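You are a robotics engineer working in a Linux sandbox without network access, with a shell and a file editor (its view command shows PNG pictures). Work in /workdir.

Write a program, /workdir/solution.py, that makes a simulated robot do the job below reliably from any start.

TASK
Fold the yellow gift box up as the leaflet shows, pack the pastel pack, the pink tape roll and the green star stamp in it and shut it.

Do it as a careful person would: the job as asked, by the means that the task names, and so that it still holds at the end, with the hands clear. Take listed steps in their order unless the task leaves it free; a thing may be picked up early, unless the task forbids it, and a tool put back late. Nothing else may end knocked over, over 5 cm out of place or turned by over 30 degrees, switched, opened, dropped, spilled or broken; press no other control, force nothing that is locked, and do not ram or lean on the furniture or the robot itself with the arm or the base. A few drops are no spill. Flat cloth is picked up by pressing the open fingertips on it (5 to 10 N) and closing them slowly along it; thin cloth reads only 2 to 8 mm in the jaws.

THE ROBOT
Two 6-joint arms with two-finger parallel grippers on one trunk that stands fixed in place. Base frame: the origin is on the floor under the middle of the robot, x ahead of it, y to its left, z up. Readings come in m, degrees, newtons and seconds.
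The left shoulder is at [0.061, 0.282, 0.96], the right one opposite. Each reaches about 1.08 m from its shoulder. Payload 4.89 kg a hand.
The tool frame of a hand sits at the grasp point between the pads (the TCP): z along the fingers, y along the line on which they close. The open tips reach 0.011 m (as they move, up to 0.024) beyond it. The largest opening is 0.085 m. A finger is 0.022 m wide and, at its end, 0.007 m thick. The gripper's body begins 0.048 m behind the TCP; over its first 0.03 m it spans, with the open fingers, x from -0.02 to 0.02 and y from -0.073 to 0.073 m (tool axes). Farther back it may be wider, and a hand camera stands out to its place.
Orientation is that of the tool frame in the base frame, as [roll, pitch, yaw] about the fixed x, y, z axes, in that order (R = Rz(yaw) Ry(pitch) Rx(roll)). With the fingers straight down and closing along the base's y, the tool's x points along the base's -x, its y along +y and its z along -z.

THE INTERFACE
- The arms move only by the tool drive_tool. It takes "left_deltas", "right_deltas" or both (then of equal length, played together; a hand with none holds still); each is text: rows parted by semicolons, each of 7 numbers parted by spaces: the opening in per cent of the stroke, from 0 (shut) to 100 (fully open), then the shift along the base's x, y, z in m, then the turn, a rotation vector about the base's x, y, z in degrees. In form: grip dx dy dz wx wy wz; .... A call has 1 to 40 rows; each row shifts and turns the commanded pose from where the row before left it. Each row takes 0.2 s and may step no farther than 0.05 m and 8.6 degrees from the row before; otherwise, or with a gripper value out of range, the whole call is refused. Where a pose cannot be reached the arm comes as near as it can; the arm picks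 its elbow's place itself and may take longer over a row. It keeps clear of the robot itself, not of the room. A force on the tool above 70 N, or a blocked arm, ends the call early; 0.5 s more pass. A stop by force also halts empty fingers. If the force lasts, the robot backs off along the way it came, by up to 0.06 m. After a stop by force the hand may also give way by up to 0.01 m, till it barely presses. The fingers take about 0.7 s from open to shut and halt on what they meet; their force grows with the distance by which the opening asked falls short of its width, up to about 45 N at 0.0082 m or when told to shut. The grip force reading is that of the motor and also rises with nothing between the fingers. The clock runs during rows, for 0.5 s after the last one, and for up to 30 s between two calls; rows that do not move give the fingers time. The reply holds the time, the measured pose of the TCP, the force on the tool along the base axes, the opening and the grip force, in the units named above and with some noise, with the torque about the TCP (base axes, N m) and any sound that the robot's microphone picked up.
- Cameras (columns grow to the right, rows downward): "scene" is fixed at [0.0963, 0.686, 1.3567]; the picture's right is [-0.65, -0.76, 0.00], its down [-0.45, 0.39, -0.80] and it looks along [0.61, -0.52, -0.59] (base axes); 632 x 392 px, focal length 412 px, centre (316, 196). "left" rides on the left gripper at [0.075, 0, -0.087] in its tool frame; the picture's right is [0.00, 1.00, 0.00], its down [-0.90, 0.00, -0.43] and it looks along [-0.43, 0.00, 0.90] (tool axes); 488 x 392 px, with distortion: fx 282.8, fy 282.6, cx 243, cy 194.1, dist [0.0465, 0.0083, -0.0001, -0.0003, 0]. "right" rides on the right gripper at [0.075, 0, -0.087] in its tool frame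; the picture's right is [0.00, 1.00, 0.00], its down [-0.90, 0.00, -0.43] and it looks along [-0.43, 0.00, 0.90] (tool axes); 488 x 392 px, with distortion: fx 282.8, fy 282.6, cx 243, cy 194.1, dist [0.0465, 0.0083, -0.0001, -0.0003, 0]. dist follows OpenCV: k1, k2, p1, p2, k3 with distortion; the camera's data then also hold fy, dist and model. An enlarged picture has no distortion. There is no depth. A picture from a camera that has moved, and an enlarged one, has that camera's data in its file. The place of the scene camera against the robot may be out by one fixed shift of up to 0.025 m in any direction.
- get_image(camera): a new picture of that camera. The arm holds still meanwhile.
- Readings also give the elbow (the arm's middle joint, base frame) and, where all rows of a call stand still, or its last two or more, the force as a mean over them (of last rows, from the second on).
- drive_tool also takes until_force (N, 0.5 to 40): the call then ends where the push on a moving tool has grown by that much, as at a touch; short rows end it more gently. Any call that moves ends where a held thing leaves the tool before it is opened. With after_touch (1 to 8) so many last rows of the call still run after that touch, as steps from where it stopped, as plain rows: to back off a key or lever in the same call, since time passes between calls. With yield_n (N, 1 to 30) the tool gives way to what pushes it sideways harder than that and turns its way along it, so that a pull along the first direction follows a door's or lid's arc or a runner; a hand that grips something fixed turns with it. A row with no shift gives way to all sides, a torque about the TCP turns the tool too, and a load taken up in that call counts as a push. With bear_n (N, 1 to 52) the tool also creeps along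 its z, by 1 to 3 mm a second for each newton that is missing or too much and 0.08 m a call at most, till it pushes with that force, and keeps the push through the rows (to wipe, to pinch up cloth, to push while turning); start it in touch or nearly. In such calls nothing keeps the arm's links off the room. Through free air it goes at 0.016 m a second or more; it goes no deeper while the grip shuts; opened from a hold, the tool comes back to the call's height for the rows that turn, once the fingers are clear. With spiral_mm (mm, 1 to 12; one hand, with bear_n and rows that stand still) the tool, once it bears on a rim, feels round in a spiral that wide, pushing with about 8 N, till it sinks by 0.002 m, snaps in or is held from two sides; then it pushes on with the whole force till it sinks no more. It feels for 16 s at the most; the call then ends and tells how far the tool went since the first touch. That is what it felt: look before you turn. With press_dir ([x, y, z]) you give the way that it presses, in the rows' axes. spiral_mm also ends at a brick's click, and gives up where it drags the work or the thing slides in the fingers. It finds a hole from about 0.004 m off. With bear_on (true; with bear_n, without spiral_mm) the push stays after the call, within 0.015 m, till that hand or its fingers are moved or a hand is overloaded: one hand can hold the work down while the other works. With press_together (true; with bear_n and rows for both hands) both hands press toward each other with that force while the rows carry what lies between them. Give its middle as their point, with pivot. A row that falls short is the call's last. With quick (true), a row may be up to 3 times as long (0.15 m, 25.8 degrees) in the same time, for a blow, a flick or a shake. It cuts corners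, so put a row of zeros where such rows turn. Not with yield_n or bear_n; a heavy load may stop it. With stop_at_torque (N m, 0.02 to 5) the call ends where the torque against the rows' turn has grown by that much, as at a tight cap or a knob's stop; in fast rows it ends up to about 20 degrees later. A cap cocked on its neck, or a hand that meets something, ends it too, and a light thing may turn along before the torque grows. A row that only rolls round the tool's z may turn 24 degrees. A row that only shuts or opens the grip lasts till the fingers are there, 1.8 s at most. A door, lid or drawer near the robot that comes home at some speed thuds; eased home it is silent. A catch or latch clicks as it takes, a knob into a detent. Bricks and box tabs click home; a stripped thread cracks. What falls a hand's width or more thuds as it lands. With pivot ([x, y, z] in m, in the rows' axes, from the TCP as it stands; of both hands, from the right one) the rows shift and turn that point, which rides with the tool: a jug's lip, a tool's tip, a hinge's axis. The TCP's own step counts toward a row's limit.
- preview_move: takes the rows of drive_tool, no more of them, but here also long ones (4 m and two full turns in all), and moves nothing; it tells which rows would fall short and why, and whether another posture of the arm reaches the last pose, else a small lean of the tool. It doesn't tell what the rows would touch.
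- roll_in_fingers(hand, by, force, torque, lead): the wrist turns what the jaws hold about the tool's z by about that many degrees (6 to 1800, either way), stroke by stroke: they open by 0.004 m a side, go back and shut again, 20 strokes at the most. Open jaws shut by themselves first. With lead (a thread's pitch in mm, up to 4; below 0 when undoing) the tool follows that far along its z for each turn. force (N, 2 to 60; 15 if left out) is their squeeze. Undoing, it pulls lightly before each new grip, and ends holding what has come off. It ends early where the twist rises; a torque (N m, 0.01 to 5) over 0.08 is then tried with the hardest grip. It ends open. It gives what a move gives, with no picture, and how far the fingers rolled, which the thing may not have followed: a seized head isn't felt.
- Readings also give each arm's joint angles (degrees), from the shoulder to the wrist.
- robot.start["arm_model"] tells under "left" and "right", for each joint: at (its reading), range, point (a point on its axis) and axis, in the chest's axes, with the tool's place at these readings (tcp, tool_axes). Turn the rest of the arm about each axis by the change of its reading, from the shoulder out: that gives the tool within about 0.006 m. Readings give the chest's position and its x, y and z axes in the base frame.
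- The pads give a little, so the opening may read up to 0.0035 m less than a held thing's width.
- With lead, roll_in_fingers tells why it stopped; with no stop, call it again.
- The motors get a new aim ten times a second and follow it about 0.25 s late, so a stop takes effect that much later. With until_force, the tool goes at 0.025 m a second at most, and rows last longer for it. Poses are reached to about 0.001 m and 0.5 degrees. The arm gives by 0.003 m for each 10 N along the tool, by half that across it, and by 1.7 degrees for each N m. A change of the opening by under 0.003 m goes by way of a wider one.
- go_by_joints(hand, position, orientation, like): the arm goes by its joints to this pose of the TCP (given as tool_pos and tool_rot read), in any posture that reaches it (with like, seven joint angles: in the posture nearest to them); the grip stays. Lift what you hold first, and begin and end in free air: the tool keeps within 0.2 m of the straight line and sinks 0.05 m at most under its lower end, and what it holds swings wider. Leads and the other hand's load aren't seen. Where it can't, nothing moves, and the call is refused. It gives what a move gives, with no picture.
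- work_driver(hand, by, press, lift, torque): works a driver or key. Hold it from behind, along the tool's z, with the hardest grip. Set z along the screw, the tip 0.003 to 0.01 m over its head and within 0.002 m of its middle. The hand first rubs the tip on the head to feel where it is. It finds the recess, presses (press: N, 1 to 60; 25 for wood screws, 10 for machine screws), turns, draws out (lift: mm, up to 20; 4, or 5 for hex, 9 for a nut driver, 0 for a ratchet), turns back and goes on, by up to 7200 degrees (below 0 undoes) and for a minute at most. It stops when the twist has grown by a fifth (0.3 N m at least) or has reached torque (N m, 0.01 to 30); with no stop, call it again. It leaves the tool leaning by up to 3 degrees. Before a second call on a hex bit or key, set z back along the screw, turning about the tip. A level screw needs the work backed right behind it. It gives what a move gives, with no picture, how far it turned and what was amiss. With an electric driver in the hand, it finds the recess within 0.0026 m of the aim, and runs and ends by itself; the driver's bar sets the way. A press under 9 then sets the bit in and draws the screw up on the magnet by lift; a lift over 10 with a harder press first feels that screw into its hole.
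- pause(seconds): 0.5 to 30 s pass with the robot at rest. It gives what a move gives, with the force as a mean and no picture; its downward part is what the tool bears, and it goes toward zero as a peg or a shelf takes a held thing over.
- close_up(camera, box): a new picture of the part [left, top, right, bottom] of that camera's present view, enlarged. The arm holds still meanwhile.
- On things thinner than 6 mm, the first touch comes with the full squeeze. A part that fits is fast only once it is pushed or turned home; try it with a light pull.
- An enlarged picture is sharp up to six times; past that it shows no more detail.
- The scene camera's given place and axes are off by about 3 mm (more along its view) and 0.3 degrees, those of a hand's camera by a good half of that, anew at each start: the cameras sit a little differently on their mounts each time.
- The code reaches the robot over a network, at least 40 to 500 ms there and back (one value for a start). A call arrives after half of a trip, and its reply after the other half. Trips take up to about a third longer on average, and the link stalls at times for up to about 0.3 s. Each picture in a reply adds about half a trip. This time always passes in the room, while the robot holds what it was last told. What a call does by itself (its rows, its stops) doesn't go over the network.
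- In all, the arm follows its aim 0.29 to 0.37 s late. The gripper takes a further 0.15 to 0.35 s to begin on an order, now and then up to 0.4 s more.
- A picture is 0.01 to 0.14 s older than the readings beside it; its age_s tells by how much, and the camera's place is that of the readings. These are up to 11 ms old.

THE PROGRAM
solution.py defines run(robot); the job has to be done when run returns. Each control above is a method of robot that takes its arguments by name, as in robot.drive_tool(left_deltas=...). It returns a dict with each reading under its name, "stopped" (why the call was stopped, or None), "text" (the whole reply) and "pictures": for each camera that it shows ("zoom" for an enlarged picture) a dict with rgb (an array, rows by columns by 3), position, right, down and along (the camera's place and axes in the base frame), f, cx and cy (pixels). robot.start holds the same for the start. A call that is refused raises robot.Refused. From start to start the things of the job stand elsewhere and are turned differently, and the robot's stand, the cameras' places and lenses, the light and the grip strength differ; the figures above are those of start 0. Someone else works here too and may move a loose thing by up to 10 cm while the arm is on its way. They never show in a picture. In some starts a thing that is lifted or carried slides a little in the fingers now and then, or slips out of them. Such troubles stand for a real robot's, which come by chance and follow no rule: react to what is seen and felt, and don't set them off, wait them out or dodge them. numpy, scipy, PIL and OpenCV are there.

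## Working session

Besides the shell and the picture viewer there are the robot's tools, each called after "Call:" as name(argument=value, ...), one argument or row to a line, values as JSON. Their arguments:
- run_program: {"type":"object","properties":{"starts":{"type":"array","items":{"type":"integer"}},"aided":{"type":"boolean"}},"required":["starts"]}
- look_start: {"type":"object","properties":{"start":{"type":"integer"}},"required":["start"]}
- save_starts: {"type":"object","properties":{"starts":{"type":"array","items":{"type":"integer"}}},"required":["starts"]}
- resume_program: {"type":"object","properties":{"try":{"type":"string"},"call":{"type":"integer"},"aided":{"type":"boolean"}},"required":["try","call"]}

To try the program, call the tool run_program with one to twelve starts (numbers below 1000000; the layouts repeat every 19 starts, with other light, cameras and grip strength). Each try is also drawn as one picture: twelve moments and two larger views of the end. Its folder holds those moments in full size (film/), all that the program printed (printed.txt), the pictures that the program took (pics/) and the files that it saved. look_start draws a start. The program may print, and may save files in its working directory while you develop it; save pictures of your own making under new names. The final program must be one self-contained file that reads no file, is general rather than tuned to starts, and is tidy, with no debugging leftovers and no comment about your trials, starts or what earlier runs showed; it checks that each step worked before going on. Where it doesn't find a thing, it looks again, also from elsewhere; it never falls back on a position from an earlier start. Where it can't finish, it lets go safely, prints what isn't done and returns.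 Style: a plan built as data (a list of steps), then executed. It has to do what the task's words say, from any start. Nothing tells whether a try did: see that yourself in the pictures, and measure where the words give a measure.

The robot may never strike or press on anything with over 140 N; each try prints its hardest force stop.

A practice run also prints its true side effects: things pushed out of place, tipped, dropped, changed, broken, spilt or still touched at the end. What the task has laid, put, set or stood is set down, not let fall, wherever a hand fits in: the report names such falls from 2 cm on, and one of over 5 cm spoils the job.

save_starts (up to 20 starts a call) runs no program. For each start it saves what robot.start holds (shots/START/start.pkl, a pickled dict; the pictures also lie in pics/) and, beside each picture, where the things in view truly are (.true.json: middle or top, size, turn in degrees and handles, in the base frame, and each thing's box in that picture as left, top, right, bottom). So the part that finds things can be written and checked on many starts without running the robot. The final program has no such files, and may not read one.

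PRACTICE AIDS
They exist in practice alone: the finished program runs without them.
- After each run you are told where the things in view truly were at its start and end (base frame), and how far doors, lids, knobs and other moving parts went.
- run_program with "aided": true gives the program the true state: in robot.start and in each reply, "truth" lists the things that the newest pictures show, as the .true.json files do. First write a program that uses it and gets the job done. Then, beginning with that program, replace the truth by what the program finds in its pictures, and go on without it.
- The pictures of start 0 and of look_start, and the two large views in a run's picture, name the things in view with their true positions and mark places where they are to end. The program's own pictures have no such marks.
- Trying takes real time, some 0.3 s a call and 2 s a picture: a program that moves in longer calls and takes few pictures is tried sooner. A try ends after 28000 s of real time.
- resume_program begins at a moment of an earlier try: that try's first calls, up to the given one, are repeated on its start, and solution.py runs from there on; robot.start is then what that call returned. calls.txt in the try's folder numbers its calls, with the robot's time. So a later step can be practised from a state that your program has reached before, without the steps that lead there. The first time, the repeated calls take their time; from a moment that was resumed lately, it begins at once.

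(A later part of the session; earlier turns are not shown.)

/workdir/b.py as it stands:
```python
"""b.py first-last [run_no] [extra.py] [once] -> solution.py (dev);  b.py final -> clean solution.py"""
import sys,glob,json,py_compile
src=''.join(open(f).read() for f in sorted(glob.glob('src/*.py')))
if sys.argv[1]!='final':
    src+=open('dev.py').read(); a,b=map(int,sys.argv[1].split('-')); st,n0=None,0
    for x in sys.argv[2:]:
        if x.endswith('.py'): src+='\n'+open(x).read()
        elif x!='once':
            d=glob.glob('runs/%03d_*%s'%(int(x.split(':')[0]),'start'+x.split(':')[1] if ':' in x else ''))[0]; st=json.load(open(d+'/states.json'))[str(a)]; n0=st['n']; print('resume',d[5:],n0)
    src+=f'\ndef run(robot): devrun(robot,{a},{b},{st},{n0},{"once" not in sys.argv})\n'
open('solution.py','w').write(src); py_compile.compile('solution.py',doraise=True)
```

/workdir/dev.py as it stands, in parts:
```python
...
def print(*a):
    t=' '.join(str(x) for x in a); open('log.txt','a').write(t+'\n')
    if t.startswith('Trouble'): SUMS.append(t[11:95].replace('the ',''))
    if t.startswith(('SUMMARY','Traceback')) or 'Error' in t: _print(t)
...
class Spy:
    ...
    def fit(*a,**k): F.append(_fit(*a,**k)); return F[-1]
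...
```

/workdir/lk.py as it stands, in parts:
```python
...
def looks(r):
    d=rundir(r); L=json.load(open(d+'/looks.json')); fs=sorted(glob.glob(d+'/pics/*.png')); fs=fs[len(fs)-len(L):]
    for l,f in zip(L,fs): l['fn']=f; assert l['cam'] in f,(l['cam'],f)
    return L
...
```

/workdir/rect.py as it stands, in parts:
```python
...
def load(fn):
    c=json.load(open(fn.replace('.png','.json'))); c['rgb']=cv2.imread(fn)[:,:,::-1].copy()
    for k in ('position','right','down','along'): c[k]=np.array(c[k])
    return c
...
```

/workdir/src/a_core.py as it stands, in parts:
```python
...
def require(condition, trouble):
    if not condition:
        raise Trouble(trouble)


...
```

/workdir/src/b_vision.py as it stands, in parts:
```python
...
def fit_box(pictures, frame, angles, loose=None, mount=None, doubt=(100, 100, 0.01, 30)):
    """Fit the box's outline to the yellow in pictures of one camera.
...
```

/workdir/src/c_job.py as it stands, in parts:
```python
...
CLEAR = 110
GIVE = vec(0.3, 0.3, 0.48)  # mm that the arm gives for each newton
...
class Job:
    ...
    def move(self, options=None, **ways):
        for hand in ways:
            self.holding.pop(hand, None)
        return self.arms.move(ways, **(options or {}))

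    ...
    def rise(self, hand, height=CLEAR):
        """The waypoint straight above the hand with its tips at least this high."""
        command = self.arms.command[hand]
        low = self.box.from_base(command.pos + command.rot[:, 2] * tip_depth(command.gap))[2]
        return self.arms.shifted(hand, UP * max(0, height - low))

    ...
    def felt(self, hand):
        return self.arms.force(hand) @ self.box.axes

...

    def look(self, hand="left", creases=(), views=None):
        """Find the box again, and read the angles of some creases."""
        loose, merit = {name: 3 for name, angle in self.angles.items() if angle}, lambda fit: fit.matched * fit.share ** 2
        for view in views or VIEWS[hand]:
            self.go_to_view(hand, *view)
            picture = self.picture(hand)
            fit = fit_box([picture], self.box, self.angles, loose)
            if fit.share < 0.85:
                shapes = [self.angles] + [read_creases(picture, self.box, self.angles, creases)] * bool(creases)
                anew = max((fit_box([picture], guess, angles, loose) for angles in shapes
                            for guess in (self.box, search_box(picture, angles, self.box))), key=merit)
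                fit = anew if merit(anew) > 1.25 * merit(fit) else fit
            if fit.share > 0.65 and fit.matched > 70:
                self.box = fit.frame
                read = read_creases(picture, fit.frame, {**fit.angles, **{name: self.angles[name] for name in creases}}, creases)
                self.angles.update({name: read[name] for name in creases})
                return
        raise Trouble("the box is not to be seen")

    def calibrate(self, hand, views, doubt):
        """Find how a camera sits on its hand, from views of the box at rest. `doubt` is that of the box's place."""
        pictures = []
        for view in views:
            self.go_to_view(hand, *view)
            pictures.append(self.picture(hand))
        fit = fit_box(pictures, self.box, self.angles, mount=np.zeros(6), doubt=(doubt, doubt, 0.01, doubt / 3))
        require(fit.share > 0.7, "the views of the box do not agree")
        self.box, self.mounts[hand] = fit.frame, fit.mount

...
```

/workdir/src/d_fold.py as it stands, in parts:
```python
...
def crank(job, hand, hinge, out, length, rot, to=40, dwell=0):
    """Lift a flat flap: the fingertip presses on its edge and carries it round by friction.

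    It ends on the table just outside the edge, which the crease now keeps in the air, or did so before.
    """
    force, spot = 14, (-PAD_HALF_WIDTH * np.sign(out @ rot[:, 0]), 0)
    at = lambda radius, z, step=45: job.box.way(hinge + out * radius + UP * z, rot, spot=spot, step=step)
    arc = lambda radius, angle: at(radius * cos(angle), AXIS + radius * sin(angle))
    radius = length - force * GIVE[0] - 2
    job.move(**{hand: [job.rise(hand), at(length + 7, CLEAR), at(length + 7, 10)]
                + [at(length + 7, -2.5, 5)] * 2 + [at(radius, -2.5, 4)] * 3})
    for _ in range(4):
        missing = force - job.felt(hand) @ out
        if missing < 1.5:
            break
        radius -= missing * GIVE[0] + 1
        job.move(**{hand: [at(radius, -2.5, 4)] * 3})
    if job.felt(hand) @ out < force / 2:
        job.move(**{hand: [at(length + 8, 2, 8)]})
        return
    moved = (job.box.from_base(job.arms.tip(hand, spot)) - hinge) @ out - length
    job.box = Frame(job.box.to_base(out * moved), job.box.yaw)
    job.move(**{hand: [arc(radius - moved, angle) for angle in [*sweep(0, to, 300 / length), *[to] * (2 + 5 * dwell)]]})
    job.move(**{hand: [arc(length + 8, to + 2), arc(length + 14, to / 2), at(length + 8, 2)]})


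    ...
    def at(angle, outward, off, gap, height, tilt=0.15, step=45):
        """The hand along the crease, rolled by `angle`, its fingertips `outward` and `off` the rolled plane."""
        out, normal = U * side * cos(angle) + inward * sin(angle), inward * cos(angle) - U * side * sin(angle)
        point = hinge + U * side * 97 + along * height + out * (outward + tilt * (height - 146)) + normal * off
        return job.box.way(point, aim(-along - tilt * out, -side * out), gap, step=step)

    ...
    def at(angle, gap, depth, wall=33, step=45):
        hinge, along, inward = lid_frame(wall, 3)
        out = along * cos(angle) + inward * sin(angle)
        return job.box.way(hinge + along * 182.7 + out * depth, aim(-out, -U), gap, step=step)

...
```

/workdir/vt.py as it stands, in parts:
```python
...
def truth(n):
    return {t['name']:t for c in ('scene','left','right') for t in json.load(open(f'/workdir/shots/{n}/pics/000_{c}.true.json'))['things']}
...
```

```bash
cd /workdir && python3 - <<'E'
import re
p='src/c_job.py'; s=open(p).read()
s=s.replace('''        loose, merit = {name: 3 for name, angle in self.angles.items() if angle}, lambda fit: fit.matched * fit.share ** 2
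''','''        loose, merit = self.bent_creases(), lambda fit: fit.matched * fit.share ** 2
''')
s=s.replace('''    def look(self, hand="left"''','''    def bent_creases(self):
        """The creases that are no longer flat, each with the doubt of its angle."""
        return {name: 3 for name, angle in self.angles.items() if angle}

    def look(self, hand="left"''')
s=s.replace('''        fit = fit_box(pictures, self.box, self.angles, mount=np.zeros(6), doubt=(doubt, doubt, 0.01, doubt / 3))
        require(fit.share > 0.7,''','''        fit = fit_box(pictures, self.box, self.angles, self.bent_creases(), np.zeros(6), (doubt, doubt, 0.01, doubt / 3))
        require(fit.share > 0.65,''')
open(p,'w').write(s)
p='src/d_fold.py'; s=open(p).read()
old=s[s.index('    radius = length - force * GIVE[0] - 2'):s.index('    if job.felt(hand) @ out < force / 2')]
new='''    radius = length - force * GIVE[0] - 2
    low = -2.5 + 2 * max(0, -out @ U)  # A push away from the robot bends the arm down on the table by itself.
    job.move(**{hand: [job.rise(hand), at(length + 7, CLEAR), at(length + 7, 10)]
                + [at(length + 7, low, 5)] * 2 + [at(radius, low, 3)] * 3})
    for _ in range(4):
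        missing = force - job.felt(hand) @ out
        if missing < 1.5:
            break
        radius -= missing * GIVE[0] + 1
        job.move(**{hand: [at(radius, low, 3)] * 3})
'''
s=s.replace(old,new); open(p,'w').write(s)
E
cat > mv.py <<'E'
from lk import *
import sys
for d in sorted(sum([glob.glob('runs/%s*'%a) for a in sys.argv[1:]],[])):
    if not os.path.exists(d+'/looks.json'): continue
    L=json.load(open(d+'/looks.json')); last={}; out=[]
    for l in L:
        for n,t in l['T'].items():
            if 'centre' not in t or n.startswith('yellow gift box '): continue
            c=np.array(t['centre'])*1e3
            if n in last and np.linalg.norm(c-last[n][0])>6 and not (n=='yellow gift box' and l['step']>1): out.append('%s s%d #%d-%d %.0f'%(n.split()[-1],l['step'],last[n][1],l['n'],np.linalg.norm(c-last[n][0])))
            last[n]=c,l['n']
    print(d[5:],'; '.join(o for o in out if int(o.split()[-1])<125))
E
python3 mv.py 045 046 047 049
```

```text
045_start1 
045_start12 
045_start3 
045_start8 
046_start1 
046_start12 
046_start16 
046_start17 
046_start3 
046_start7 
046_start8 
046_start9 
047_start40 pack s16 #163-169 87; roll s17 #182-188 96
047_start42 stamp s18 #202-208 71
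047_start44 stamp s18 #203-209 99
047_start48 roll s17 #187-193 87; stamp s18 #206-212 121
047_start49 stamp s18 #203-209 80
047_start51 
047_start52 
047_start53 
049_start53 
049_start54 stamp s18 #212-218 122
049_start56 stamp s18 #208-214 120
049_start57 
049_start59 pack s16 #173-180 94; roll s17 #193-199 95
049_start62 
049_start64 pack s16 #174-180 102
049_start70 
```

```bash
cd /workdir && cat > mv2.py <<'E'
from lk import *
import sys
for d in sorted(sum([glob.glob('runs/%s*'%a) for a in sys.argv[1:]],[])):
    if not os.path.exists(d+'/looks.json'): continue
    L=json.load(open(d+'/looks.json')); T0=truth(int(d.split('start')[1])%19); seen=set(); out=[]
    for l in L:
        for n,t in l['T'].items():
            if 'centre' not in t or n.startswith('yellow gift box ') or n in seen or n not in T0: continue
            seen.add(n); e=np.linalg.norm(np.array(t['centre'])-T0[n]['centre'])*1e3
            if e>3: out.append('%s s%d #%d %.0f'%(n,l['step'],l['n'],e))
    print(d[5:],len(seen),'; '.join(out),end=' | ')
print(T0.keys())
E
python3 mv2.py 045 046 047 049
```

```text
045_start1 6  | 045_start12 6  | 045_start3 5  | 045_start8 4  | 046_start1 6  | 046_start12 6  | 046_start16 8  | 046_start17 5  | 046_start3 5  | 046_start7 5  | 046_start8 4  | 046_start9 6  | 047_start40 6  | 047_start42 8  | 047_start44 6  | 047_start48 5  | 047_start49 7  | 047_start51 4  | 047_start52 6  | 047_start53 5  | 049_start53 7  | 049_start54 7 red sock s16 #173 150 | 049_start56 6  | 049_start57 4  | 049_start59 6  | 049_start62 5  | 049_start64 5  | 049_start70 4  | dict_keys(['yellow gift box', 'pastel pack', 'yellow gift box inside', 'pink tape roll', 'green star stamp', 'yellow gift box back wall', 'yellow gift box right back ear', 'yellow gift box right side', 'yellow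 gift box left back ear', 'yellow gift box lid', 'yellow gift box left side', 'yellow gift box right lid wing', 'yellow gift box front wall', 'yellow gift box left lid wing', 'yellow gift box right front ear', 'yellow gift box wall top'])
```

```bash
cd /workdir && python3 b.py 0-19 && timeout 500 python3 dry.py 5 13 2>&1 | tail -8; rm -f log.txt
```

```text
12 raise back wall  104/86   104/84   (10, 5) w2 45 t 35
13 fold near wing i 118/80   117/78   (7, 5) w2 39 t 45
14 fold far wing in 156/71   156/68   (7, 4) w2 44 t 36
15 fold tuck flap i  43/102   43/100  (5, 5) w2 19 t 26
16 pack pastel pack 156/55   155/52   (7, 4) w2 69 t 35
17 pack pink tape r 173/55   173/49   (7, 4) w2 70 t 33
18 pack green star  222/63   221/49   (7, 4) w2 68 t 34
19 shut lid          68/63    68/60   (8, 7) w2 41 t 55
```

Call:
run_program(
  starts=[71,74,77,79,80,81,82,84,85,86,87,88],
  aided=true,
)

```text
start 71: the program ran to its end; ended at 680 s after 235 calls; force stops 0; side effects: none; picture: runs/050_start71/film.png
truly, at the start (base frame, m): yellow gift box middle [0.787, 0.127, 0.741], turned -1.0 degrees; pastel pack middle [0.858, -0.157, 0.754], turned -75.0 degrees; yellow gift box inside top [0.787, 0.129, 0.743], turned -1.0 degrees; pink tape roll middle [0.772, -0.191, 0.754], turned -81.0 degrees; green star stamp middle [0.704, -0.163, 0.755], turned -93.0 degrees; yellow gift box left back ear middle [0.662, 0.251, 0.741], turned to 0.0 degrees (shut 90.0, open 0.0); yellow gift box back wall middle [0.789, 0.249, 0.741], turned to -0.0 degrees (shut 90.0, open 0.0); yellow gift box left lid wing middle [0.674, 0.372, 0.741], turned to 0.0 degrees (shut 90.0, open 0.0); yellow gift box left side middle [0.66, 0.129, 0.741], turned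 to 0.0 degrees (shut 90.0, open 0.0); yellow gift box lid middle [0.791, 0.366, 0.741], turned to 0.0 degrees (shut 90.0, open 0.0); yellow gift box right back ear middle [0.916, 0.246, 0.741], turned to 0.0 degrees (shut 90.0, open 0.0); yellow gift box left front ear middle [0.658, 0.007, 0.741], turned to -0.0 degrees (shut 90.0, open 0.0); yellow gift box lid flap middle [0.793, 0.479, 0.741], turned to 0.0 degrees (shut 90.0, open 0.0); yellow gift box right lid wing middle [0.908, 0.368, 0.741], turned to 0.0 degrees (shut 90.0, open 0.0); yellow gift box right side middle [0.914, 0.125, 0.741], turned to 0.0 degrees (shut 90.0, open 0.0); yellow gift box front wall middle [0.785, 0.005, 0.741], turned to -0.0 degrees (shut 90.0, open 0.0)
truly, at the end (base frame, m): yellow gift box middle [0.715, 0.185, 0.741], turned 13.0 degrees; yellow gift box wall top middle [0.736, 0.094, 0.793], turned to 89.4 degrees (shut 90.0, open 0.0); yellow gift box lid flap middle [0.734, 0.102, 0.773], turned to 87.8 degrees (shut 90.0, open 0.0); yellow gift box front wall middle [0.736, 0.09, 0.767], turned to 89.4 degrees (shut 90.0, open 0.0); yellow gift box lid middle [0.713, 0.192, 0.794], turned to 91.8 degrees (shut 90.0, open 0.0); yellow gift box left lid wing middle [0.621, 0.167, 0.774], turned to 95.1 degrees (shut 90.0, open 0.0); yellow gift box right lid wing middle [0.807, 0.209, 0.774], turned to 94.6 degrees (shut 90.0, open 0.0); yellow gift box left side middle [0.616, 0.162, 0.767], turned to 89.9 degrees (shut 90.0, open 0.0); yellow gift box right side middle [0.814, 0.207, 0.767], turned to 89.5 degrees (shut 90.0, open 0.0); yellow gift box back wall middle [0.693, 0.28, 0.767], turned to 87.6 degrees (shut 90.0, open 0.0); wooden board middle [0.794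, -0.167, 0.745], turned -81.0 degrees; leaflet middle [1.11, 0.176, 0.873], turned -104.0 degrees
truly, parts that move: yellow gift box left back ear turns from 90 (shut) to 0 (open) degrees: 0 at the start, -53.8 to 158.3 on the way, 90.5 at the end; yellow gift box back wall turns from 90 (shut) to 0 (open) degrees: -0 at the start, -0.3 to 90.6 on the way, 87.6 at the end; yellow gift box left lid wing turns from 90 (shut) to 0 (open) degrees: 0 at the start, -0.2 to 161.9 on the way, 95.1 at the end; yellow gift box left side turns from 90 (shut) to 0 (open) degrees: 0 at the start, 0 to 153.3 on the way, 89.9 at the end; yellow gift box lid turns from 90 (shut) to 0 (open) degrees: 0 at the start, -1.4 to 91.8 on the way, 91.8 at the end; yellow gift box right back ear turns from 90 (shut) to 0 (open) degrees: 0 at the start, -27.9 to 157.7 on the way, 93 at the end; yellow gift box left front ear turns from 90 (shut) to 0 (open) degrees: -0 at the start, -53.8 to 153.9 on the way, 89.6 at the end; yellow gift box lid flap turns from 90 (shut) to 0 (open) degrees: 0 at the start, -5.3 to 134.7 on the way, 87.8 at the end
SUMMARY t679 rt1135 []

start 74: the program ran to its end; ended at 633 s after 239 calls; force stops 0; side effects: none; picture: runs/050_start74/film.png
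truly, at the start (base frame, m): yellow gift box middle [0.755, 0.102, 0.741], turned 2.0 degrees; pastel pack middle [0.808, -0.175, 0.754], turned 17.0 degrees; yellow gift box inside top [0.755, 0.104, 0.743], turned 2.0 degrees; pink tape roll middle [0.845, -0.26, 0.754], turned 11.0 degrees; green star stamp middle [0.82, -0.329, 0.755], turned -1.0 degrees; yellow gift box left side middle [0.628, 0.099, 0.741], turned to 0.0 degrees (shut 90.0, open 0.0); yellow gift box left back ear middle [0.625, 0.221, 0.741], turned to 0.0 degrees (shut 90.0, open 0.0); yellow gift box left front ear middle [0.631, -0.023, 0.741], turned to -0.0 degrees (shut 90.0, open 0.0); yellow gift box back wall middle [0.752, 0.225, 0.741], turned to -0.0 degrees (shut 90.0, open 0.0); yellow face cloth middle [0.741, -0.52, 0.755]; wooden board middle [0.821, -0.239, 0.745], turned 11.0 degrees; yellow gift box front wall middle [0.758, -0.02, 0.741], turned to -0.0 degrees (shut 90.0, open 0.0); yellow gift box wall top middle [0.759, -0.049, 0.741], turned to -0.0 degrees (shut 90.0, open 0.0); yellow gift box left lid wing middle [0.631, 0.342, 0.741], turned to 0.0 degrees (shut 90.0, open 0.0); yellow gift box inner wall middle [0.76, -0.077, 0.741], turned to 0.0 degrees (shut 90.0, open 0.0); yellow gift box right side middle [0.882, 0.106, 0.741], turned to 0.0 degrees (shut 90.0, open 0.0)
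truly, at the end (base frame, m): yellow gift box wall top middle [0.728, 0.094, 0.793], turned to 88.4 degrees (shut 90.0, open 0.0); yellow gift box lid flap middle [0.726, 0.102, 0.772], turned to 87.6 degrees (shut 90.0, open 0.0); yellow gift box front wall middle [0.729, 0.091, 0.767], turned to 89.4 degrees (shut 90.0, open 0.0); yellow gift box inner wall middle [0.727, 0.098, 0.768], turned to 90.8 degrees (shut 90.0, open 0.0); yellow gift box lid middle [0.704, 0.192, 0.793], turned to 92.1 degrees (shut 90.0, open 0.0); yellow gift box left lid wing middle [0.612, 0.165, 0.773], turned to 93.2 degrees (shut 90.0, open 0.0); yellow gift box right lid wing middle [0.797, 0.211, 0.773], turned to 97.1 degrees (shut 90.0, open 0.0); yellow gift box left side middle [0.607, 0.161, 0.767], turned to 89.8 degrees (shut 90.0, open 0.0); yellow gift box right side middle [0.805, 0.209, 0.767], turned to 89.5 degrees (shut 90.0, open 0.0); yellow gift box back wall middle [0.683, 0.28, 0.767], turned to 87.7 degrees (shut 90.0, open 0.0); leaflet middle [1.068, 0.126, 0.873], turned -91.0 degrees
truly, parts that move: yellow gift box left side turns from 90 (shut) to 0 (open) degrees: 0 at the start, 0 to 152.3 on the way, 89.8 at the end; yellow gift box left back ear turns from 90 (shut) to 0 (open) degrees: 0 at the start, -50.1 to 161.5 on the way, 91.1 at the end; yellow gift box left front ear turns from 90 (shut) to 0 (open) degrees: -0 at the start, -50.2 to 150.3 on the way, 89.6 at the end; yellow gift box back wall turns from 90 (shut) to 0 (open) degrees: -0 at the start, -2.6 to 90.6 on the way, 87.7 at the end; yellow gift box front wall turns from 90 (shut) to 0 (open) degrees: -0 at the start, -0.1 to 90.6 on the way, 89.4 at the end; yellow gift box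 wall top turns from 90 (shut) to 0 (open) degrees: -0 at the start, -0 to 97.4 on the way, 88.4 at the end; yellow gift box left lid wing turns from 90 (shut) to 0 (open) degrees: 0 at the start, 0 to 159.3 on the way, 93.2 at the end; yellow gift box inner wall turns from 90 (shut) to 0 (open) degrees: 0 at the start, 0 to 106.1 on the way, 90.8 at the end
SUMMARY t632 rt1101 []

start 77: the program ran to its end; ended at 613 s after 239 calls; force stops 0; side effects: none; picture: runs/050_start77/film.png
truly, at the start (base frame, m): yellow gift box middle [0.802, 0.263, 0.741], turned -6.0 degrees; pastel pack middle [0.804, -0.106, 0.754], turned -30.0 degrees; yellow gift box inside top [0.803, 0.265, 0.743], turned -6.0 degrees; pink tape roll middle [0.767, -0.191, 0.754], turned -36.0 degrees; green star stamp middle [0.7, -0.219, 0.755], turned -48.0 degrees; yellow gift box left back ear middle [0.688, 0.397, 0.741], turned to 0.0 degrees (shut 90.0, open 0.0); yellow gift box left side middle [0.676, 0.276, 0.741], turned to 0.0 degrees (shut 90.0, open 0.0); yellow gift box left lid wing middle [0.71, 0.516, 0.741], turned to 0.0 degrees (shut 90.0, open 0.0); yellow gift box back wall middle [0.815, 0.385, 0.741], turned to -0.0 degrees (shut 90.0, open 0.0); wooden board middle [0.766, -0.159, 0.745], turned -36.0 degrees; yellow gift box left front ear middle [0.664, 0.154, 0.741], turned to -0.0 degrees (shut 90.0, open 0.0); yellow gift box lid middle [0.827, 0.501, 0.741], turned to 0.0 degrees (shut 90.0, open 0.0); yellow gift box front wall middle [0.79, 0.141, 0.741], turned to -0.0 degrees (shut 90.0, open 0.0); yellow face cloth middle [0.741, -0.42, 0.755]; yellow gift box wall top middle [0.787, 0.113, 0.741], turned to -0.0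 degrees (shut 90.0, open 0.0); yellow gift box right back ear middle [0.941, 0.371, 0.741], turned to 0.0 degrees (shut 90.0, open 0.0)
truly, at the end (base frame, m): yellow gift box middle [0.716, 0.199, 0.741], turned 13.0 degrees; yellow gift box wall top middle [0.737, 0.108, 0.793], turned to 88.6 degrees (shut 90.0, open 0.0); yellow gift box lid flap middle [0.735, 0.116, 0.773], turned to 87.8 degrees (shut 90.0, open 0.0); yellow gift box front wall middle [0.737, 0.105, 0.767], turned to 89.4 degrees (shut 90.0, open 0.0); yellow gift box inner wall middle [0.736, 0.112, 0.768], turned to 90.6 degrees (shut 90.0, open 0.0); yellow gift box lid middle [0.714, 0.206, 0.793], turned to 91.8 degrees (shut 90.0, open 0.0); yellow gift box right lid wing middle [0.807, 0.224, 0.773], turned to 98.3 degrees (shut 90.0, open 0.0); yellow gift box left lid wing middle [0.623, 0.182, 0.773], turned to 98.4 degrees (shut 90.0, open 0.0); yellow gift box right side middle [0.815, 0.222, 0.767], turned to 89.6 degrees (shut 90.0, open 0.0); yellow gift box left side middle [0.617, 0.177, 0.767], turned to 89.5 degrees (shut 90.0, open 0.0); yellow gift box back wall middle [0.694, 0.295, 0.767], turned to 87.6 degrees (shut 90.0, open 0.0); wooden board middle [0.766, -0.159, 0.745], turned -36.0 degrees; leaflet middle [1.066, 0.288, 0.873], turned -99.0 degrees
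truly, parts that move: yellow gift box left back ear turns from 90 (shut) to 0 (open) degrees: 0 at the start, -46.6 to 159.6 on the way, 90.7 at the end; yellow gift box left side turns from 90 (shut) to 0 (open) degrees: 0 at the start, 0 to 151.3 on the way, 89.5 at the end; yellow gift box left lid wing turns from 90 (shut) to 0 (open) degrees: 0 at the start, -0.1 to 167.7 on the way, 98.4 at the end; yellow gift box back wall turns from 90 (shut) to 0 (open) degrees: -0 at the start, -2.7 to 90.6 on the way, 87.6 at the end; yellow gift box left front ear turns from 90 (shut) to 0 (open) degrees: -0 at the start, -46.7 to 151.5 on the way, 89.6 at the end; yellow gift box lid turns from 90 (shut) to 0 (open) degrees: 0 at the start, -1.4 to 91.8 on the way, 91.8 at the end; yellow gift box front wall turns from 90 (shut) to 0 (open) degrees: -0 at the start, -0.1 to 90.6 on the way, 89.4 at the end; yellow gift box wall top turns from 90 (shut) to 0 (open) degrees: -0 at the start, -0 to 97.5 on the way, 88.6 at the end
SUMMARY t613 rt1111 []

start 79: the program ran to its end; ended at 639 s after 241 calls; force stops 0; side effects: none; picture: runs/050_start79/film.png
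truly, at the start (base frame, m): yellow gift box middle [0.801, 0.128, 0.741], turned -10.0 degrees; pastel pack middle [0.732, -0.259, 0.754], turned 30.0 degrees; yellow gift box inside top [0.801, 0.129, 0.743], turned -10.0 degrees; pink tape roll middle [0.787, -0.333, 0.754], turned 24.0 degrees; green star stamp middle [0.777, -0.406, 0.755], turned 12.0 degrees; yellow gift box left side middle [0.676, 0.151, 0.741], turned to 0.0 degrees (shut 90.0, open 0.0); yellow gift box left back ear middle [0.698, 0.27, 0.741], turned to 0.0 degrees (shut 90.0, open 0.0); yellow gift box left front ear middle [0.654, 0.03, 0.741], turned to -0.0 degrees (shut 90.0, open 0.0); yellow gift box back wall middle [0.823, 0.248, 0.741], turned to -0.0 degrees (shut 90.0, open 0.0); yellow gift box left lid wing middle [0.73, 0.388, 0.741], turned to 0.0 degrees (shut 90.0, open 0.0); yellow gift box front wall middle [0.778, 0.007, 0.741], turned to -0.0 degrees (shut 90.0, open 0.0); yellow gift box wall top middle [0.773, -0.021, 0.741], turned to -0.0 degrees (shut 90.0, open 0.0); yellow gift box lid middle [0.844, 0.363, 0.741], turned to 0.0 degrees (shut 90.0, open 0.0); yellow gift box inner wall middle [0.768, -0.049, 0.741], turned to 0.0 degrees (shut 90.0, open 0.0); wooden board middle [0.758, -0.318, 0.745], turned 24.0 degrees; yellow gift box right side middle [0.926, 0.104, 0.741], turned to 0.0 degrees (shut 90.0, open 0.0)
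truly, at the end (base frame, m): yellow gift box wall top middle [0.734, 0.094, 0.793], turned to 85.5 degrees (shut 90.0, open 0.0); yellow gift box lid flap middle [0.732, 0.102, 0.773], turned to 87.7 degrees (shut 90.0, open 0.0); yellow gift box front wall middle [0.735, 0.091, 0.767], turned to 89.5 degrees (shut 90.0, open 0.0); yellow gift box inner wall middle [0.733, 0.098, 0.768], turned to 93.7 degrees (shut 90.0, open 0.0); yellow gift box lid middle [0.713, 0.193, 0.793], turned to 91.9 degrees (shut 90.0, open 0.0); yellow gift box left lid wing middle [0.62, 0.169, 0.773], turned to 94.9 degrees (shut 90.0, open 0.0); yellow gift box left side middle [0.615, 0.164, 0.767], turned to 89.7 degrees (shut 90.0, open 0.0); yellow gift box right side middle [0.814, 0.207, 0.767], turned to 89.6 degrees (shut 90.0, open 0.0); yellow gift box back wall middle [0.693, 0.281, 0.767], turned to 87.5 degrees (shut 90.0, open 0.0); leaflet middle [1.086, 0.156, 0.873], turned -90.0 degrees; wooden board middle [0.758, -0.318, 0.745], turned 24.0 degrees
truly, parts that move: yellow gift box left side turns from 90 (shut) to 0 (open) degrees: 0 at the start, 0 to 151.9 on the way, 89.7 at the end; yellow gift box left back ear turns from 90 (shut) to 0 (open) degrees: 0 at the start, -48.6 to 157.8 on the way, 89.7 at the end; yellow gift box left front ear turns from 90 (shut) to 0 (open) degrees: -0 at the start, -48.6 to 151.3 on the way, 89.6 at the end; yellow gift box back wall turns from 90 (shut) to 0 (open) degrees: -0 at the start, -0.2 to 90.6 on the way, 87.5 at the end; yellow gift box left lid wing turns from 90 (shut) to 0 (open) degrees: 0 at the start, -0.1 to 161.3 on the way, 94.9 at the end; yellow gift box front wall turns from 90 (shut) to 0 (open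) degrees: -0 at the start, -0.1 to 90.5 on the way, 89.5 at the end; yellow gift box wall top turns from 90 (shut) to 0 (open) degrees: -0 at the start, -0 to 97.3 on the way, 85.5 at the end; yellow gift box lid turns from 90 (shut) to 0 (open) degrees: 0 at the start, -1.4 to 91.9 on the way, 91.9 at the end
SUMMARY t639 rt1078 []

start 80: the program ran to its end; ended at 671 s after 242 calls; force stops 0; side effects: none; picture: runs/050_start80/film.png
truly, at the start (base frame, m): yellow gift box middle [0.764, 0.204, 0.741], turned -5.0 degrees; pastel pack middle [0.832, -0.2, 0.754], turned -127.0 degrees; yellow gift box inside top [0.764, 0.206, 0.743], turned -5.0 degrees; pink tape roll middle [0.753, -0.154, 0.754], turned -133.0 degrees; green star stamp middle [0.733, -0.083, 0.755], turned -145.0 degrees; yellow gift box left side middle [0.638, 0.215, 0.741], turned to 0.0 degrees (shut 90.0, open 0.0); yellow gift box left front ear middle [0.627, 0.093, 0.741], turned to -0.0 degrees (shut 90.0, open 0.0); yellow gift box left back ear middle [0.649, 0.337, 0.741], turned to 0.0 degrees (shut 90.0, open 0.0); wooden board middle [0.785, -0.156, 0.745], turned -133.0 degrees; yellow gift box inner wall middle [0.748, 0.025, 0.741], turned to 0.0 degrees (shut 90.0, open 0.0); yellow gift box front wall middle [0.753, 0.082, 0.741], turned to -0.0 degrees (shut 90.0, open 0.0); yellow gift box wall top middle [0.751, 0.053, 0.741], turned to -0.0 degrees (shut 90.0, open 0.0); yellow gift box back wall middle [0.775, 0.326, 0.741], turned to -0.0 degrees (shut 90.0, open 0.0); yellow gift box left lid wing middle [0.669, 0.456, 0.741], turned to 0.0 degrees (shut 90.0, open 0.0); yellow face cloth middle [0.791, -0.42, 0.755]
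truly, at the end (base frame, m): yellow gift box middle [0.716, 0.182, 0.741], turned 11.0 degrees; yellow gift box wall top middle [0.734, 0.09, 0.793], turned to 88.3 degrees (shut 90.0, open 0.0); yellow gift box lid flap middle [0.733, 0.098, 0.773], turned to 87.8 degrees (shut 90.0, open 0.0); yellow gift box front wall middle [0.735, 0.087, 0.767], turned to 89.4 degrees (shut 90.0, open 0.0); yellow gift box inner wall middle [0.734, 0.094, 0.768], turned to 90.9 degrees (shut 90.0, open 0.0); yellow gift box lid middle [0.715, 0.189, 0.794], turned to 91.8 degrees (shut 90.0, open 0.0); yellow gift box left lid wing middle [0.623, 0.167, 0.774], turned to 96.7 degrees (shut 90.0, open 0.0); yellow gift box right lid wing middle [0.809, 0.204, 0.774], turned to 96.3 degrees (shut 90.0, open 0.0); yellow gift box left side middle [0.616, 0.162, 0.767], turned to 89.6 degrees (shut 90.0, open 0.0); yellow gift box right side middle [0.816, 0.202, 0.767], turned to 89.5 degrees (shut 90.0, open 0.0); yellow gift box back wall middle [0.697, 0.278, 0.767], turned to 87.5 degrees (shut 90.0, open 0.0); wooden board middle [0.785, -0.156, 0.745], turned -133.0 degrees; leaflet middle [1.125, 0.273, 0.873], turned -79.0 degrees
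truly, parts that move: yellow gift box left side turns from 90 (shut) to 0 (open) degrees: 0 at the start, 0 to 151.4 on the way, 89.6 at the end; yellow gift box left front ear turns from 90 (shut) to 0 (open) degrees: -0 at the start, -46.9 to 149.3 on the way, 89.6 at the end; yellow gift box left back ear turns from 90 (shut) to 0 (open) degrees: 0 at the start, -46.9 to 154.5 on the way, 89.6 at the end; yellow gift box inner wall turns from 90 (shut) to 0 (open) degrees: 0 at the start, -0.1 to 108.5 on the way, 90.9 at the end; yellow gift box front wall turns from 90 (shut) to 0 (open) degrees: -0 at the start, -0.1 to 90.6 on the way, 89.4 at the end; yellow gift box wall top turns from 90 (shut) to 0 (open) degrees: -0 at the start, -0 to 97.6 on the way, 88.3 at the end; yellow gift box back wall turns from 90 (shut) to 0 (open) degrees: -0 at the start, -0.2 to 90.6 on the way, 87.5 at the end; yellow gift box left lid wing turns from 90 (shut) to 0 (open) degrees: 0 at the start, 0 to 164 on the way, 96.7 at the end
SUMMARY t671 rt1172 []

start 81: the program ran to its end; ended at 683 s after 244 calls; force stops 0; side effects: none; picture: runs/050_start81/film.png
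truly, at the start (base frame, m): yellow gift box middle [0.68, 0.185, 0.741], turned 0.0 degrees; pastel pack middle [0.695, -0.135, 0.754], turned 87.0 degrees; yellow gift box inside top [0.68, 0.187, 0.743], turned 0.0 degrees; pink tape roll middle [0.787, -0.13, 0.754], turned 81.0 degrees; green star stamp middle [0.843, -0.177, 0.755], turned 69.0 degrees; yellow gift box back wall middle [0.68, 0.308, 0.741], turned to -0.0 degrees (shut 90.0, open 0.0); yellow gift box right back ear middle [0.807, 0.307, 0.741], turned to 0.0 degrees (shut 90.0, open 0.0); yellow gift box left back ear middle [0.553, 0.307, 0.741], turned to 0.0 degrees (shut 90.0, open 0.0); yellow gift box right side middle [0.807, 0.185, 0.741], turned to 0.0 degrees (shut 90.0, open 0.0); yellow gift box left side middle [0.553, 0.186, 0.741], turned to 0.0 degrees (shut 90.0, open 0.0); yellow gift box lid middle [0.68, 0.425, 0.741], turned to 0.0 degrees (shut 90.0, open 0.0); yellow gift box right lid wing middle [0.797, 0.428, 0.741], turned to 0.0 degrees (shut 90.0, open 0.0); yellow gift box left lid wing middle [0.563, 0.428, 0.741], turned to 0.0 degrees (shut 90.0, open 0.0); yellow gift box front wall middle [0.68, 0.063, 0.741], turned to -0.0 degrees (shut 90.0, open 0.0); leaflet middle [0.996, 0.254, 0.873], turned -94.0 degrees; yellow gift box wall top middle [0.68, 0.034, 0.741], turned to -0.0 degrees (shut 90.0, open 0.0)
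truly, at the end (base frame, m): yellow gift box middle [0.632, 0.184, 0.741], turned 13.0 degrees; yellow gift box wall top middle [0.652, 0.093, 0.793], turned to 87.6 degrees (shut 90.0, open 0.0); yellow gift box front wall middle [0.653, 0.09, 0.767], turned to 89.4 degrees (shut 90.0, open 0.0); yellow gift box inner wall middle [0.651, 0.097, 0.768], turned to 91.6 degrees (shut 90.0, open 0.0); yellow gift box lid middle [0.63, 0.19, 0.789], turned to 93.1 degrees (shut 90.0, open 0.0); yellow gift box left lid wing middle [0.538, 0.166, 0.769], turned to 95.5 degrees (shut 90.0, open 0.0); yellow gift box left side middle [0.532, 0.162, 0.767], turned to 89.5 degrees (shut 90.0, open 0.0); yellow gift box right lid wing middle [0.724, 0.208, 0.769], turned to 94.7 degrees (shut 90.0, open 0.0); yellow gift box right side middle [0.731, 0.206, 0.767], turned to 89.5 degrees (shut 90.0, open 0.0); yellow gift box back wall middle [0.61, 0.279, 0.767], turned to 88.9 degrees (shut 90.0, open 0.0); wooden board middle [0.759, -0.145, 0.745], turned 81.0 degrees; leaflet middle [0.996, 0.254, 0.873], turned -94.0 degrees
truly, parts that move: yellow gift box back wall turns from 90 (shut) to 0 (open) degrees: -0 at the start, -0.5 to 90.6 on the way, 88.9 at the end; yellow gift box right back ear turns from 90 (shut) to 0 (open) degrees: 0 at the start, -47 to 157.5 on the way, 89.5 at the end; yellow gift box left back ear turns from 90 (shut) to 0 (open) degrees: 0 at the start, -48.8 to 158.7 on the way, 90.1 at the end; yellow gift box right side turns from 90 (shut) to 0 (open) degrees: 0 at the start, 0 to 151.5 on the way, 89.5 at the end; yellow gift box left side turns from 90 (shut) to 0 (open) degrees: 0 at the start, 0 to 151.9 on the way, 89.5 at the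 end; yellow gift box lid turns from 90 (shut) to 0 (open) degrees: 0 at the start, -1.3 to 93.1 on the way, 93.1 at the end; yellow gift box right lid wing turns from 90 (shut) to 0 (open) degrees: 0 at the start, 0 to 160.4 on the way, 94.7 at the end; yellow gift box left lid wing turns from 90 (shut) to 0 (open) degrees: 0 at the start, -0.3 to 162.1 on the way, 95.5 at the end
SUMMARY t682 rt1092 []

start 82: the program ran to its end; ended at 625 s after 241 calls; force stops 0; side effects: none; picture: runs/050_start82/film.png
truly, at the start (base frame, m): yellow gift box middle [0.774, 0.257, 0.741], turned -18.0 degrees; pastel pack middle [0.701, -0.241, 0.754], turned 174.0 degrees; yellow gift box inside top [0.775, 0.259, 0.743], turned -18.0 degrees; pink tape roll middle [0.699, -0.149, 0.754], turned 168.0 degrees; green star stamp middle [0.749, -0.095, 0.755], turned 156.0 degrees; yellow gift box left side middle [0.653, 0.297, 0.741], turned to 0.0 degrees (shut 90.0, open 0.0); yellow gift box left front ear middle [0.615, 0.181, 0.741], turned to -0.0 degrees (shut 90.0, open 0.0); yellow gift box left back ear middle [0.692, 0.413, 0.741], turned to 0.0 degrees (shut 90.0, open 0.0); yellow gift box front wall middle [0.736, 0.141, 0.741], turned to -0.0 degrees (shut 90.0, open 0.0); yellow gift box back wall middle [0.812, 0.373, 0.741], turned to -0.0 degrees (shut 90.0, open 0.0); wooden board middle [0.714, -0.177, 0.745], turned 168.0 degrees; yellow gift box wall top middle [0.726, 0.114, 0.741], turned to -0.0 degrees (shut 90.0, open 0.0); yellow gift box inner wall middle [0.718, 0.087, 0.741], turned to 0.0 degrees (shut 90.0, open 0.0); yellow gift box left lid wing middle [0.739, 0.524, 0.741], turned to 0.0 degrees (shut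 90.0, open 0.0); yellow gift box right side middle [0.895, 0.217, 0.741], turned to 0.0 degrees (shut 90.0, open 0.0); yellow gift box lid middle [0.849, 0.484, 0.741], turned to 0.0 degrees (shut 90.0, open 0.0)
truly, at the end (base frame, m): yellow gift box middle [0.715, 0.19, 0.741], turned 13.0 degrees; yellow gift box wall top middle [0.736, 0.098, 0.793], turned to 87.1 degrees (shut 90.0, open 0.0); yellow gift box lid flap middle [0.734, 0.106, 0.775], turned to 88.3 degrees (shut 90.0, open 0.0); yellow gift box front wall middle [0.737, 0.095, 0.767], turned to 89.4 degrees (shut 90.0, open 0.0); yellow gift box inner wall middle [0.735, 0.102, 0.768], turned to 92.1 degrees (shut 90.0, open 0.0); yellow gift box lid middle [0.714, 0.197, 0.795], turned to 91.2 degrees (shut 90.0, open 0.0); yellow gift box left lid wing middle [0.622, 0.172, 0.775], turned to 96.9 degrees (shut 90.0, open 0.0); yellow gift box right lid wing middle [0.807, 0.214, 0.775], turned to 95.9 degrees (shut 90.0, open 0.0); yellow gift box left side middle [0.616, 0.167, 0.767], turned to 89.5 degrees (shut 90.0, open 0.0); yellow gift box right side middle [0.815, 0.212, 0.767], turned to 89.5 degrees (shut 90.0, open 0.0); yellow gift box back wall middle [0.694, 0.285, 0.767], turned to 87.5 degrees (shut 90.0, open 0.0); wooden board middle [0.714, -0.177, 0.745], turned 168.0 degrees; leaflet middle [1.072, 0.27, 0.873], turned -95.0 degrees
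truly, parts that move: yellow gift box left side turns from 90 (shut) to 0 (open) degrees: 0 at the start, 0 to 150.8 on the way, 89.5 at the end; yellow gift box left front ear turns from 90 (shut) to 0 (open) degrees: -0 at the start, -44.8 to 147.5 on the way, 89.6 at the end; yellow gift box left back ear turns from 90 (shut) to 0 (open) degrees: 0 at the start, -44.7 to 155.2 on the way, 89.8 at the end; yellow gift box front wall turns from 90 (shut) to 0 (open) degrees: -0 at the start, -0.1 to 90.6 on the way, 89.4 at the end; yellow gift box back wall turns from 90 (shut) to 0 (open) degrees: -0 at the start, -0.3 to 90.6 on the way, 87.5 at the end; yellow gift box wall top turns from 90 (shut) to 0 (open) degrees: -0 at the start, -0 to 97 on the way, 87.1 at the end; yellow gift box inner wall turns from 90 (shut) to 0 (open) degrees: 0 at the start, 0 to 107.8 on the way, 92.1 at the end; yellow gift box left lid wing turns from 90 (shut) to 0 (open) degrees: 0 at the start, 0 to 164.9 on the way, 96.9 at the end
SUMMARY t625 rt1080 []

start 84: the program ran to its end; ended at 648 s after 240 calls; force stops 0; side effects: none; picture: runs/050_start84/film.png
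truly, at the start (base frame, m): yellow gift box middle [0.782, 0.051, 0.741], turned -19.0 degrees; pastel pack middle [0.873, -0.301, 0.754], turned -77.0 degrees; yellow gift box inside top [0.782, 0.053, 0.743], turned -19.0 degrees; pink tape roll middle [0.786, -0.332, 0.754], turned -83.0 degrees; green star stamp middle [0.719, -0.302, 0.755], turned -95.0 degrees; yellow gift box left side middle [0.662, 0.093, 0.741], turned to 0.0 degrees (shut 90.0, open 0.0); yellow gift box left front ear middle [0.621, -0.023, 0.741], turned to -0.0 degrees (shut 90.0, open 0.0); yellow gift box left back ear middle [0.702, 0.208, 0.741], turned to 0.0 degrees (shut 90.0, open 0.0); yellow gift box front wall middle [0.741, -0.064, 0.741], turned to -0.0 degrees (shut 90.0, open 0.0); yellow gift box back wall middle [0.822, 0.166, 0.741], turned to -0.0 degrees (shut 90.0, open 0.0); yellow gift box wall top middle [0.732, -0.092, 0.741], turned to -0.0 degrees (shut 90.0, open 0.0); yellow gift box left lid wing middle [0.752, 0.319, 0.741], turned to 0.0 degrees (shut 90.0, open 0.0); yellow gift box inner wall middle [0.722, -0.118, 0.741], turned to 0.0 degrees (shut 90.0, open 0.0); yellow gift box lid middle [0.861, 0.277, 0.741], turned to 0.0 degrees (shut 90.0, open 0.0); yellow gift box right side middle [0.902, 0.009, 0.741], turned to 0.0 degrees (shut 90.0, open 0.0); yellow gift box right front ear middle [0.861, -0.107, 0.741], turned to -0.0 degrees (shut 90.0, open 0.0)
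truly, at the end (base frame, m): yellow gift box middle [0.712, 0.18, 0.741], turned 13.0 degrees; yellow gift box wall top middle [0.733, 0.089, 0.793], turned to 87.2 degrees (shut 90.0, open 0.0); yellow gift box lid flap middle [0.731, 0.097, 0.775], turned to 88.2 degrees (shut 90.0, open 0.0); yellow gift box front wall middle [0.734, 0.086, 0.767], turned to 89.4 degrees (shut 90.0, open 0.0); yellow gift box inner wall middle [0.732, 0.092, 0.768], turned to 92.0 degrees (shut 90.0, open 0.0); yellow gift box lid middle [0.71, 0.187, 0.794], turned to 91.3 degrees (shut 90.0, open 0.0); yellow gift box right lid wing middle [0.804, 0.205, 0.774], turned to 94.5 degrees (shut 90.0, open 0.0); yellow gift box left lid wing middle [0.618, 0.161, 0.774], turned to 94.1 degrees (shut 90.0, open 0.0); yellow gift box left side middle [0.613, 0.157, 0.767], turned to 89.8 degrees (shut 90.0, open 0.0); yellow gift box right side middle [0.811, 0.203, 0.767], turned to 89.5 degrees (shut 90.0, open 0.0); yellow gift box back wall middle [0.689, 0.275, 0.767], turned to 87.5 degrees (shut 90.0, open 0.0); leaflet middle [1.105, 0.187, 0.873], turned -94.0 degrees; wooden board middle [0.809, -0.309, 0.745], turned -83.0 degrees
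truly, parts that move: yellow gift box left side turns from 90 (shut) to 0 (open) degrees: 0 at the start, 0 to 153.3 on the way, 89.8 at the end; yellow gift box left front ear turns from 90 (shut) to 0 (open) degrees: -0 at the start, -53.8 to 154.1 on the way, 89.6 at the end; yellow gift box left back ear turns from 90 (shut) to 0 (open) degrees: 0 at the start, -53.8 to 159.7 on the way, 90.7 at the end; yellow gift box front wall turns from 90 (shut) to 0 (open) degrees: -0 at the start, -0.1 to 90.6 on the way, 89.4 at the end; yellow gift box back wall turns from 90 (shut) to 0 (open) degrees: -0 at the start, -0.2 to 90.6 on the way, 87.5 at the end; yellow gift box wall top turns from 90 (shut) to 0 (open) degrees: -0 at the start, -0 to 97.5 on the way, 87.2 at the end; yellow gift box left lid wing turns from 90 (shut) to 0 (open) degrees: 0 at the start, -0.1 to 160.7 on the way, 94.1 at the end; yellow gift box inner wall turns from 90 (shut) to 0 (open) degrees: 0 at the start, 0 to 107 on the way, 92 at the end
SUMMARY t647 rt1162 []

start 85: the program ran to its end; ended at 663 s after 244 calls; force stops 0; side effects: none; picture: runs/050_start85/film.png
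truly, at the start (base frame, m): yellow gift box middle [0.691, 0.272, 0.741], turned 26.0 degrees; pastel pack middle [0.708, -0.095, 0.754], turned 108.0 degrees; yellow gift box inside top [0.69, 0.273, 0.743], turned 26.0 degrees; pink tape roll middle [0.792, -0.057, 0.754], turned 102.0 degrees; green star stamp middle [0.862, -0.081, 0.755], turned 90.0 degrees; yellow gift box left back ear middle [0.523, 0.325, 0.741], turned to 0.0 degrees (shut 90.0, open 0.0); yellow gift box back wall middle [0.637, 0.382, 0.741], turned to -0.0 degrees (shut 90.0, open 0.0); yellow gift box left lid wing middle [0.479, 0.438, 0.741], turned to 0.0 degrees (shut 90.0, open 0.0); yellow gift box lid middle [0.585, 0.486, 0.741], turned to -0.0 degrees (shut 90.0, open 0.0); yellow gift box left side middle [0.577, 0.216, 0.741], turned to 0.0 degrees (shut 90.0, open 0.0); yellow gift box right back ear middle [0.751, 0.437, 0.741], turned to 0.0 degrees (shut 90.0, open 0.0); yellow gift box right lid wing middle [0.689, 0.541, 0.741], turned to 0.0 degrees (shut 90.0, open 0.0); yellow gift box lid flap middle [0.536, 0.587, 0.741], turned to 0.0 degrees (shut 90.0, open 0.0); wooden board middle [0.772, -0.082, 0.745], turned 102.0 degrees; yellow gift box left front ear middle [0.631, 0.106, 0.741], turned to -0.0 degrees (shut 90.0, open 0.0); yellow gift box right side middle [0.805, 0.328, 0.741], turned to 0.0 degrees (shut 90.0, open 0.0)
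truly, at the end (base frame, m): yellow gift box middle [0.644, 0.206, 0.741], turned 13.0 degrees; yellow gift box wall top middle [0.665, 0.115, 0.793], turned to 81.9 degrees (shut 90.0, open 0.0); yellow gift box lid flap middle [0.663, 0.123, 0.772], turned to 87.7 degrees (shut 90.0, open 0.0); yellow gift box front wall middle [0.666, 0.112, 0.767], turned to 89.5 degrees (shut 90.0, open 0.0); yellow gift box inner wall middle [0.664, 0.119, 0.768], turned to 97.2 degrees (shut 90.0, open 0.0); yellow gift box lid middle [0.642, 0.213, 0.793], turned to 92.0 degrees (shut 90.0, open 0.0); yellow gift box left lid wing middle [0.55, 0.188, 0.773], turned to 95.2 degrees (shut 90.0, open 0.0); yellow gift box right lid wing middle [0.736, 0.231, 0.773], turned to 93.2 degrees (shut 90.0, open 0.0); yellow gift box left side middle [0.545, 0.183, 0.767], turned to 89.8 degrees (shut 90.0, open 0.0); yellow gift box right side middle [0.743, 0.229, 0.767], turned to 89.5 degrees (shut 90.0, open 0.0); yellow gift box back wall middle [0.622, 0.301, 0.767], turned to 87.6 degrees (shut 90.0, open 0.0); wooden board middle [0.772, -0.081, 0.745], turned 102.0 degrees; leaflet middle [1.006, 0.33, 0.873], turned -84.0 degrees
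truly, parts that move: yellow gift box left back ear turns from 90 (shut) to 0 (open) degrees: 0 at the start, -52.5 to 160.1 on the way, 90.8 at the end; yellow gift box back wall turns from 90 (shut) to 0 (open) degrees: -0 at the start, -0.2 to 90.6 on the way, 87.6 at the end; yellow gift box left lid wing turns from 90 (shut) to 0 (open) degrees: 0 at the start, -0.2 to 161 on the way, 95.2 at the end; yellow gift box lid turns from 90 (shut) to 0 (open) degrees: -0 at the start, -1.4 to 92 on the way, 92 at the end; yellow gift box left side turns from 90 (shut) to 0 (open) degrees: 0 at the start, 0 to 153 on the way, 89.8 at the end; yellow gift box right back ear turns from 90 (shut) to 0 (open) degrees: 0 at the start, -40.4 to 158.5 on the way, 91.6 at the end; yellow gift box right lid wing turns from 90 (shut) to 0 (open) degrees: 0 at the start, -0.1 to 158.1 on the way, 93.2 at the end; yellow gift box lid flap turns from 90 (shut) to 0 (open) degrees: 0 at the start, -5.9 to 133.8 on the way, 87.7 at the end
SUMMARY t662 rt1065 []

start 86: the program ran to its end; ended at 716 s after 251 calls; force stops 0; side effects: none; picture: runs/050_start86/film.png
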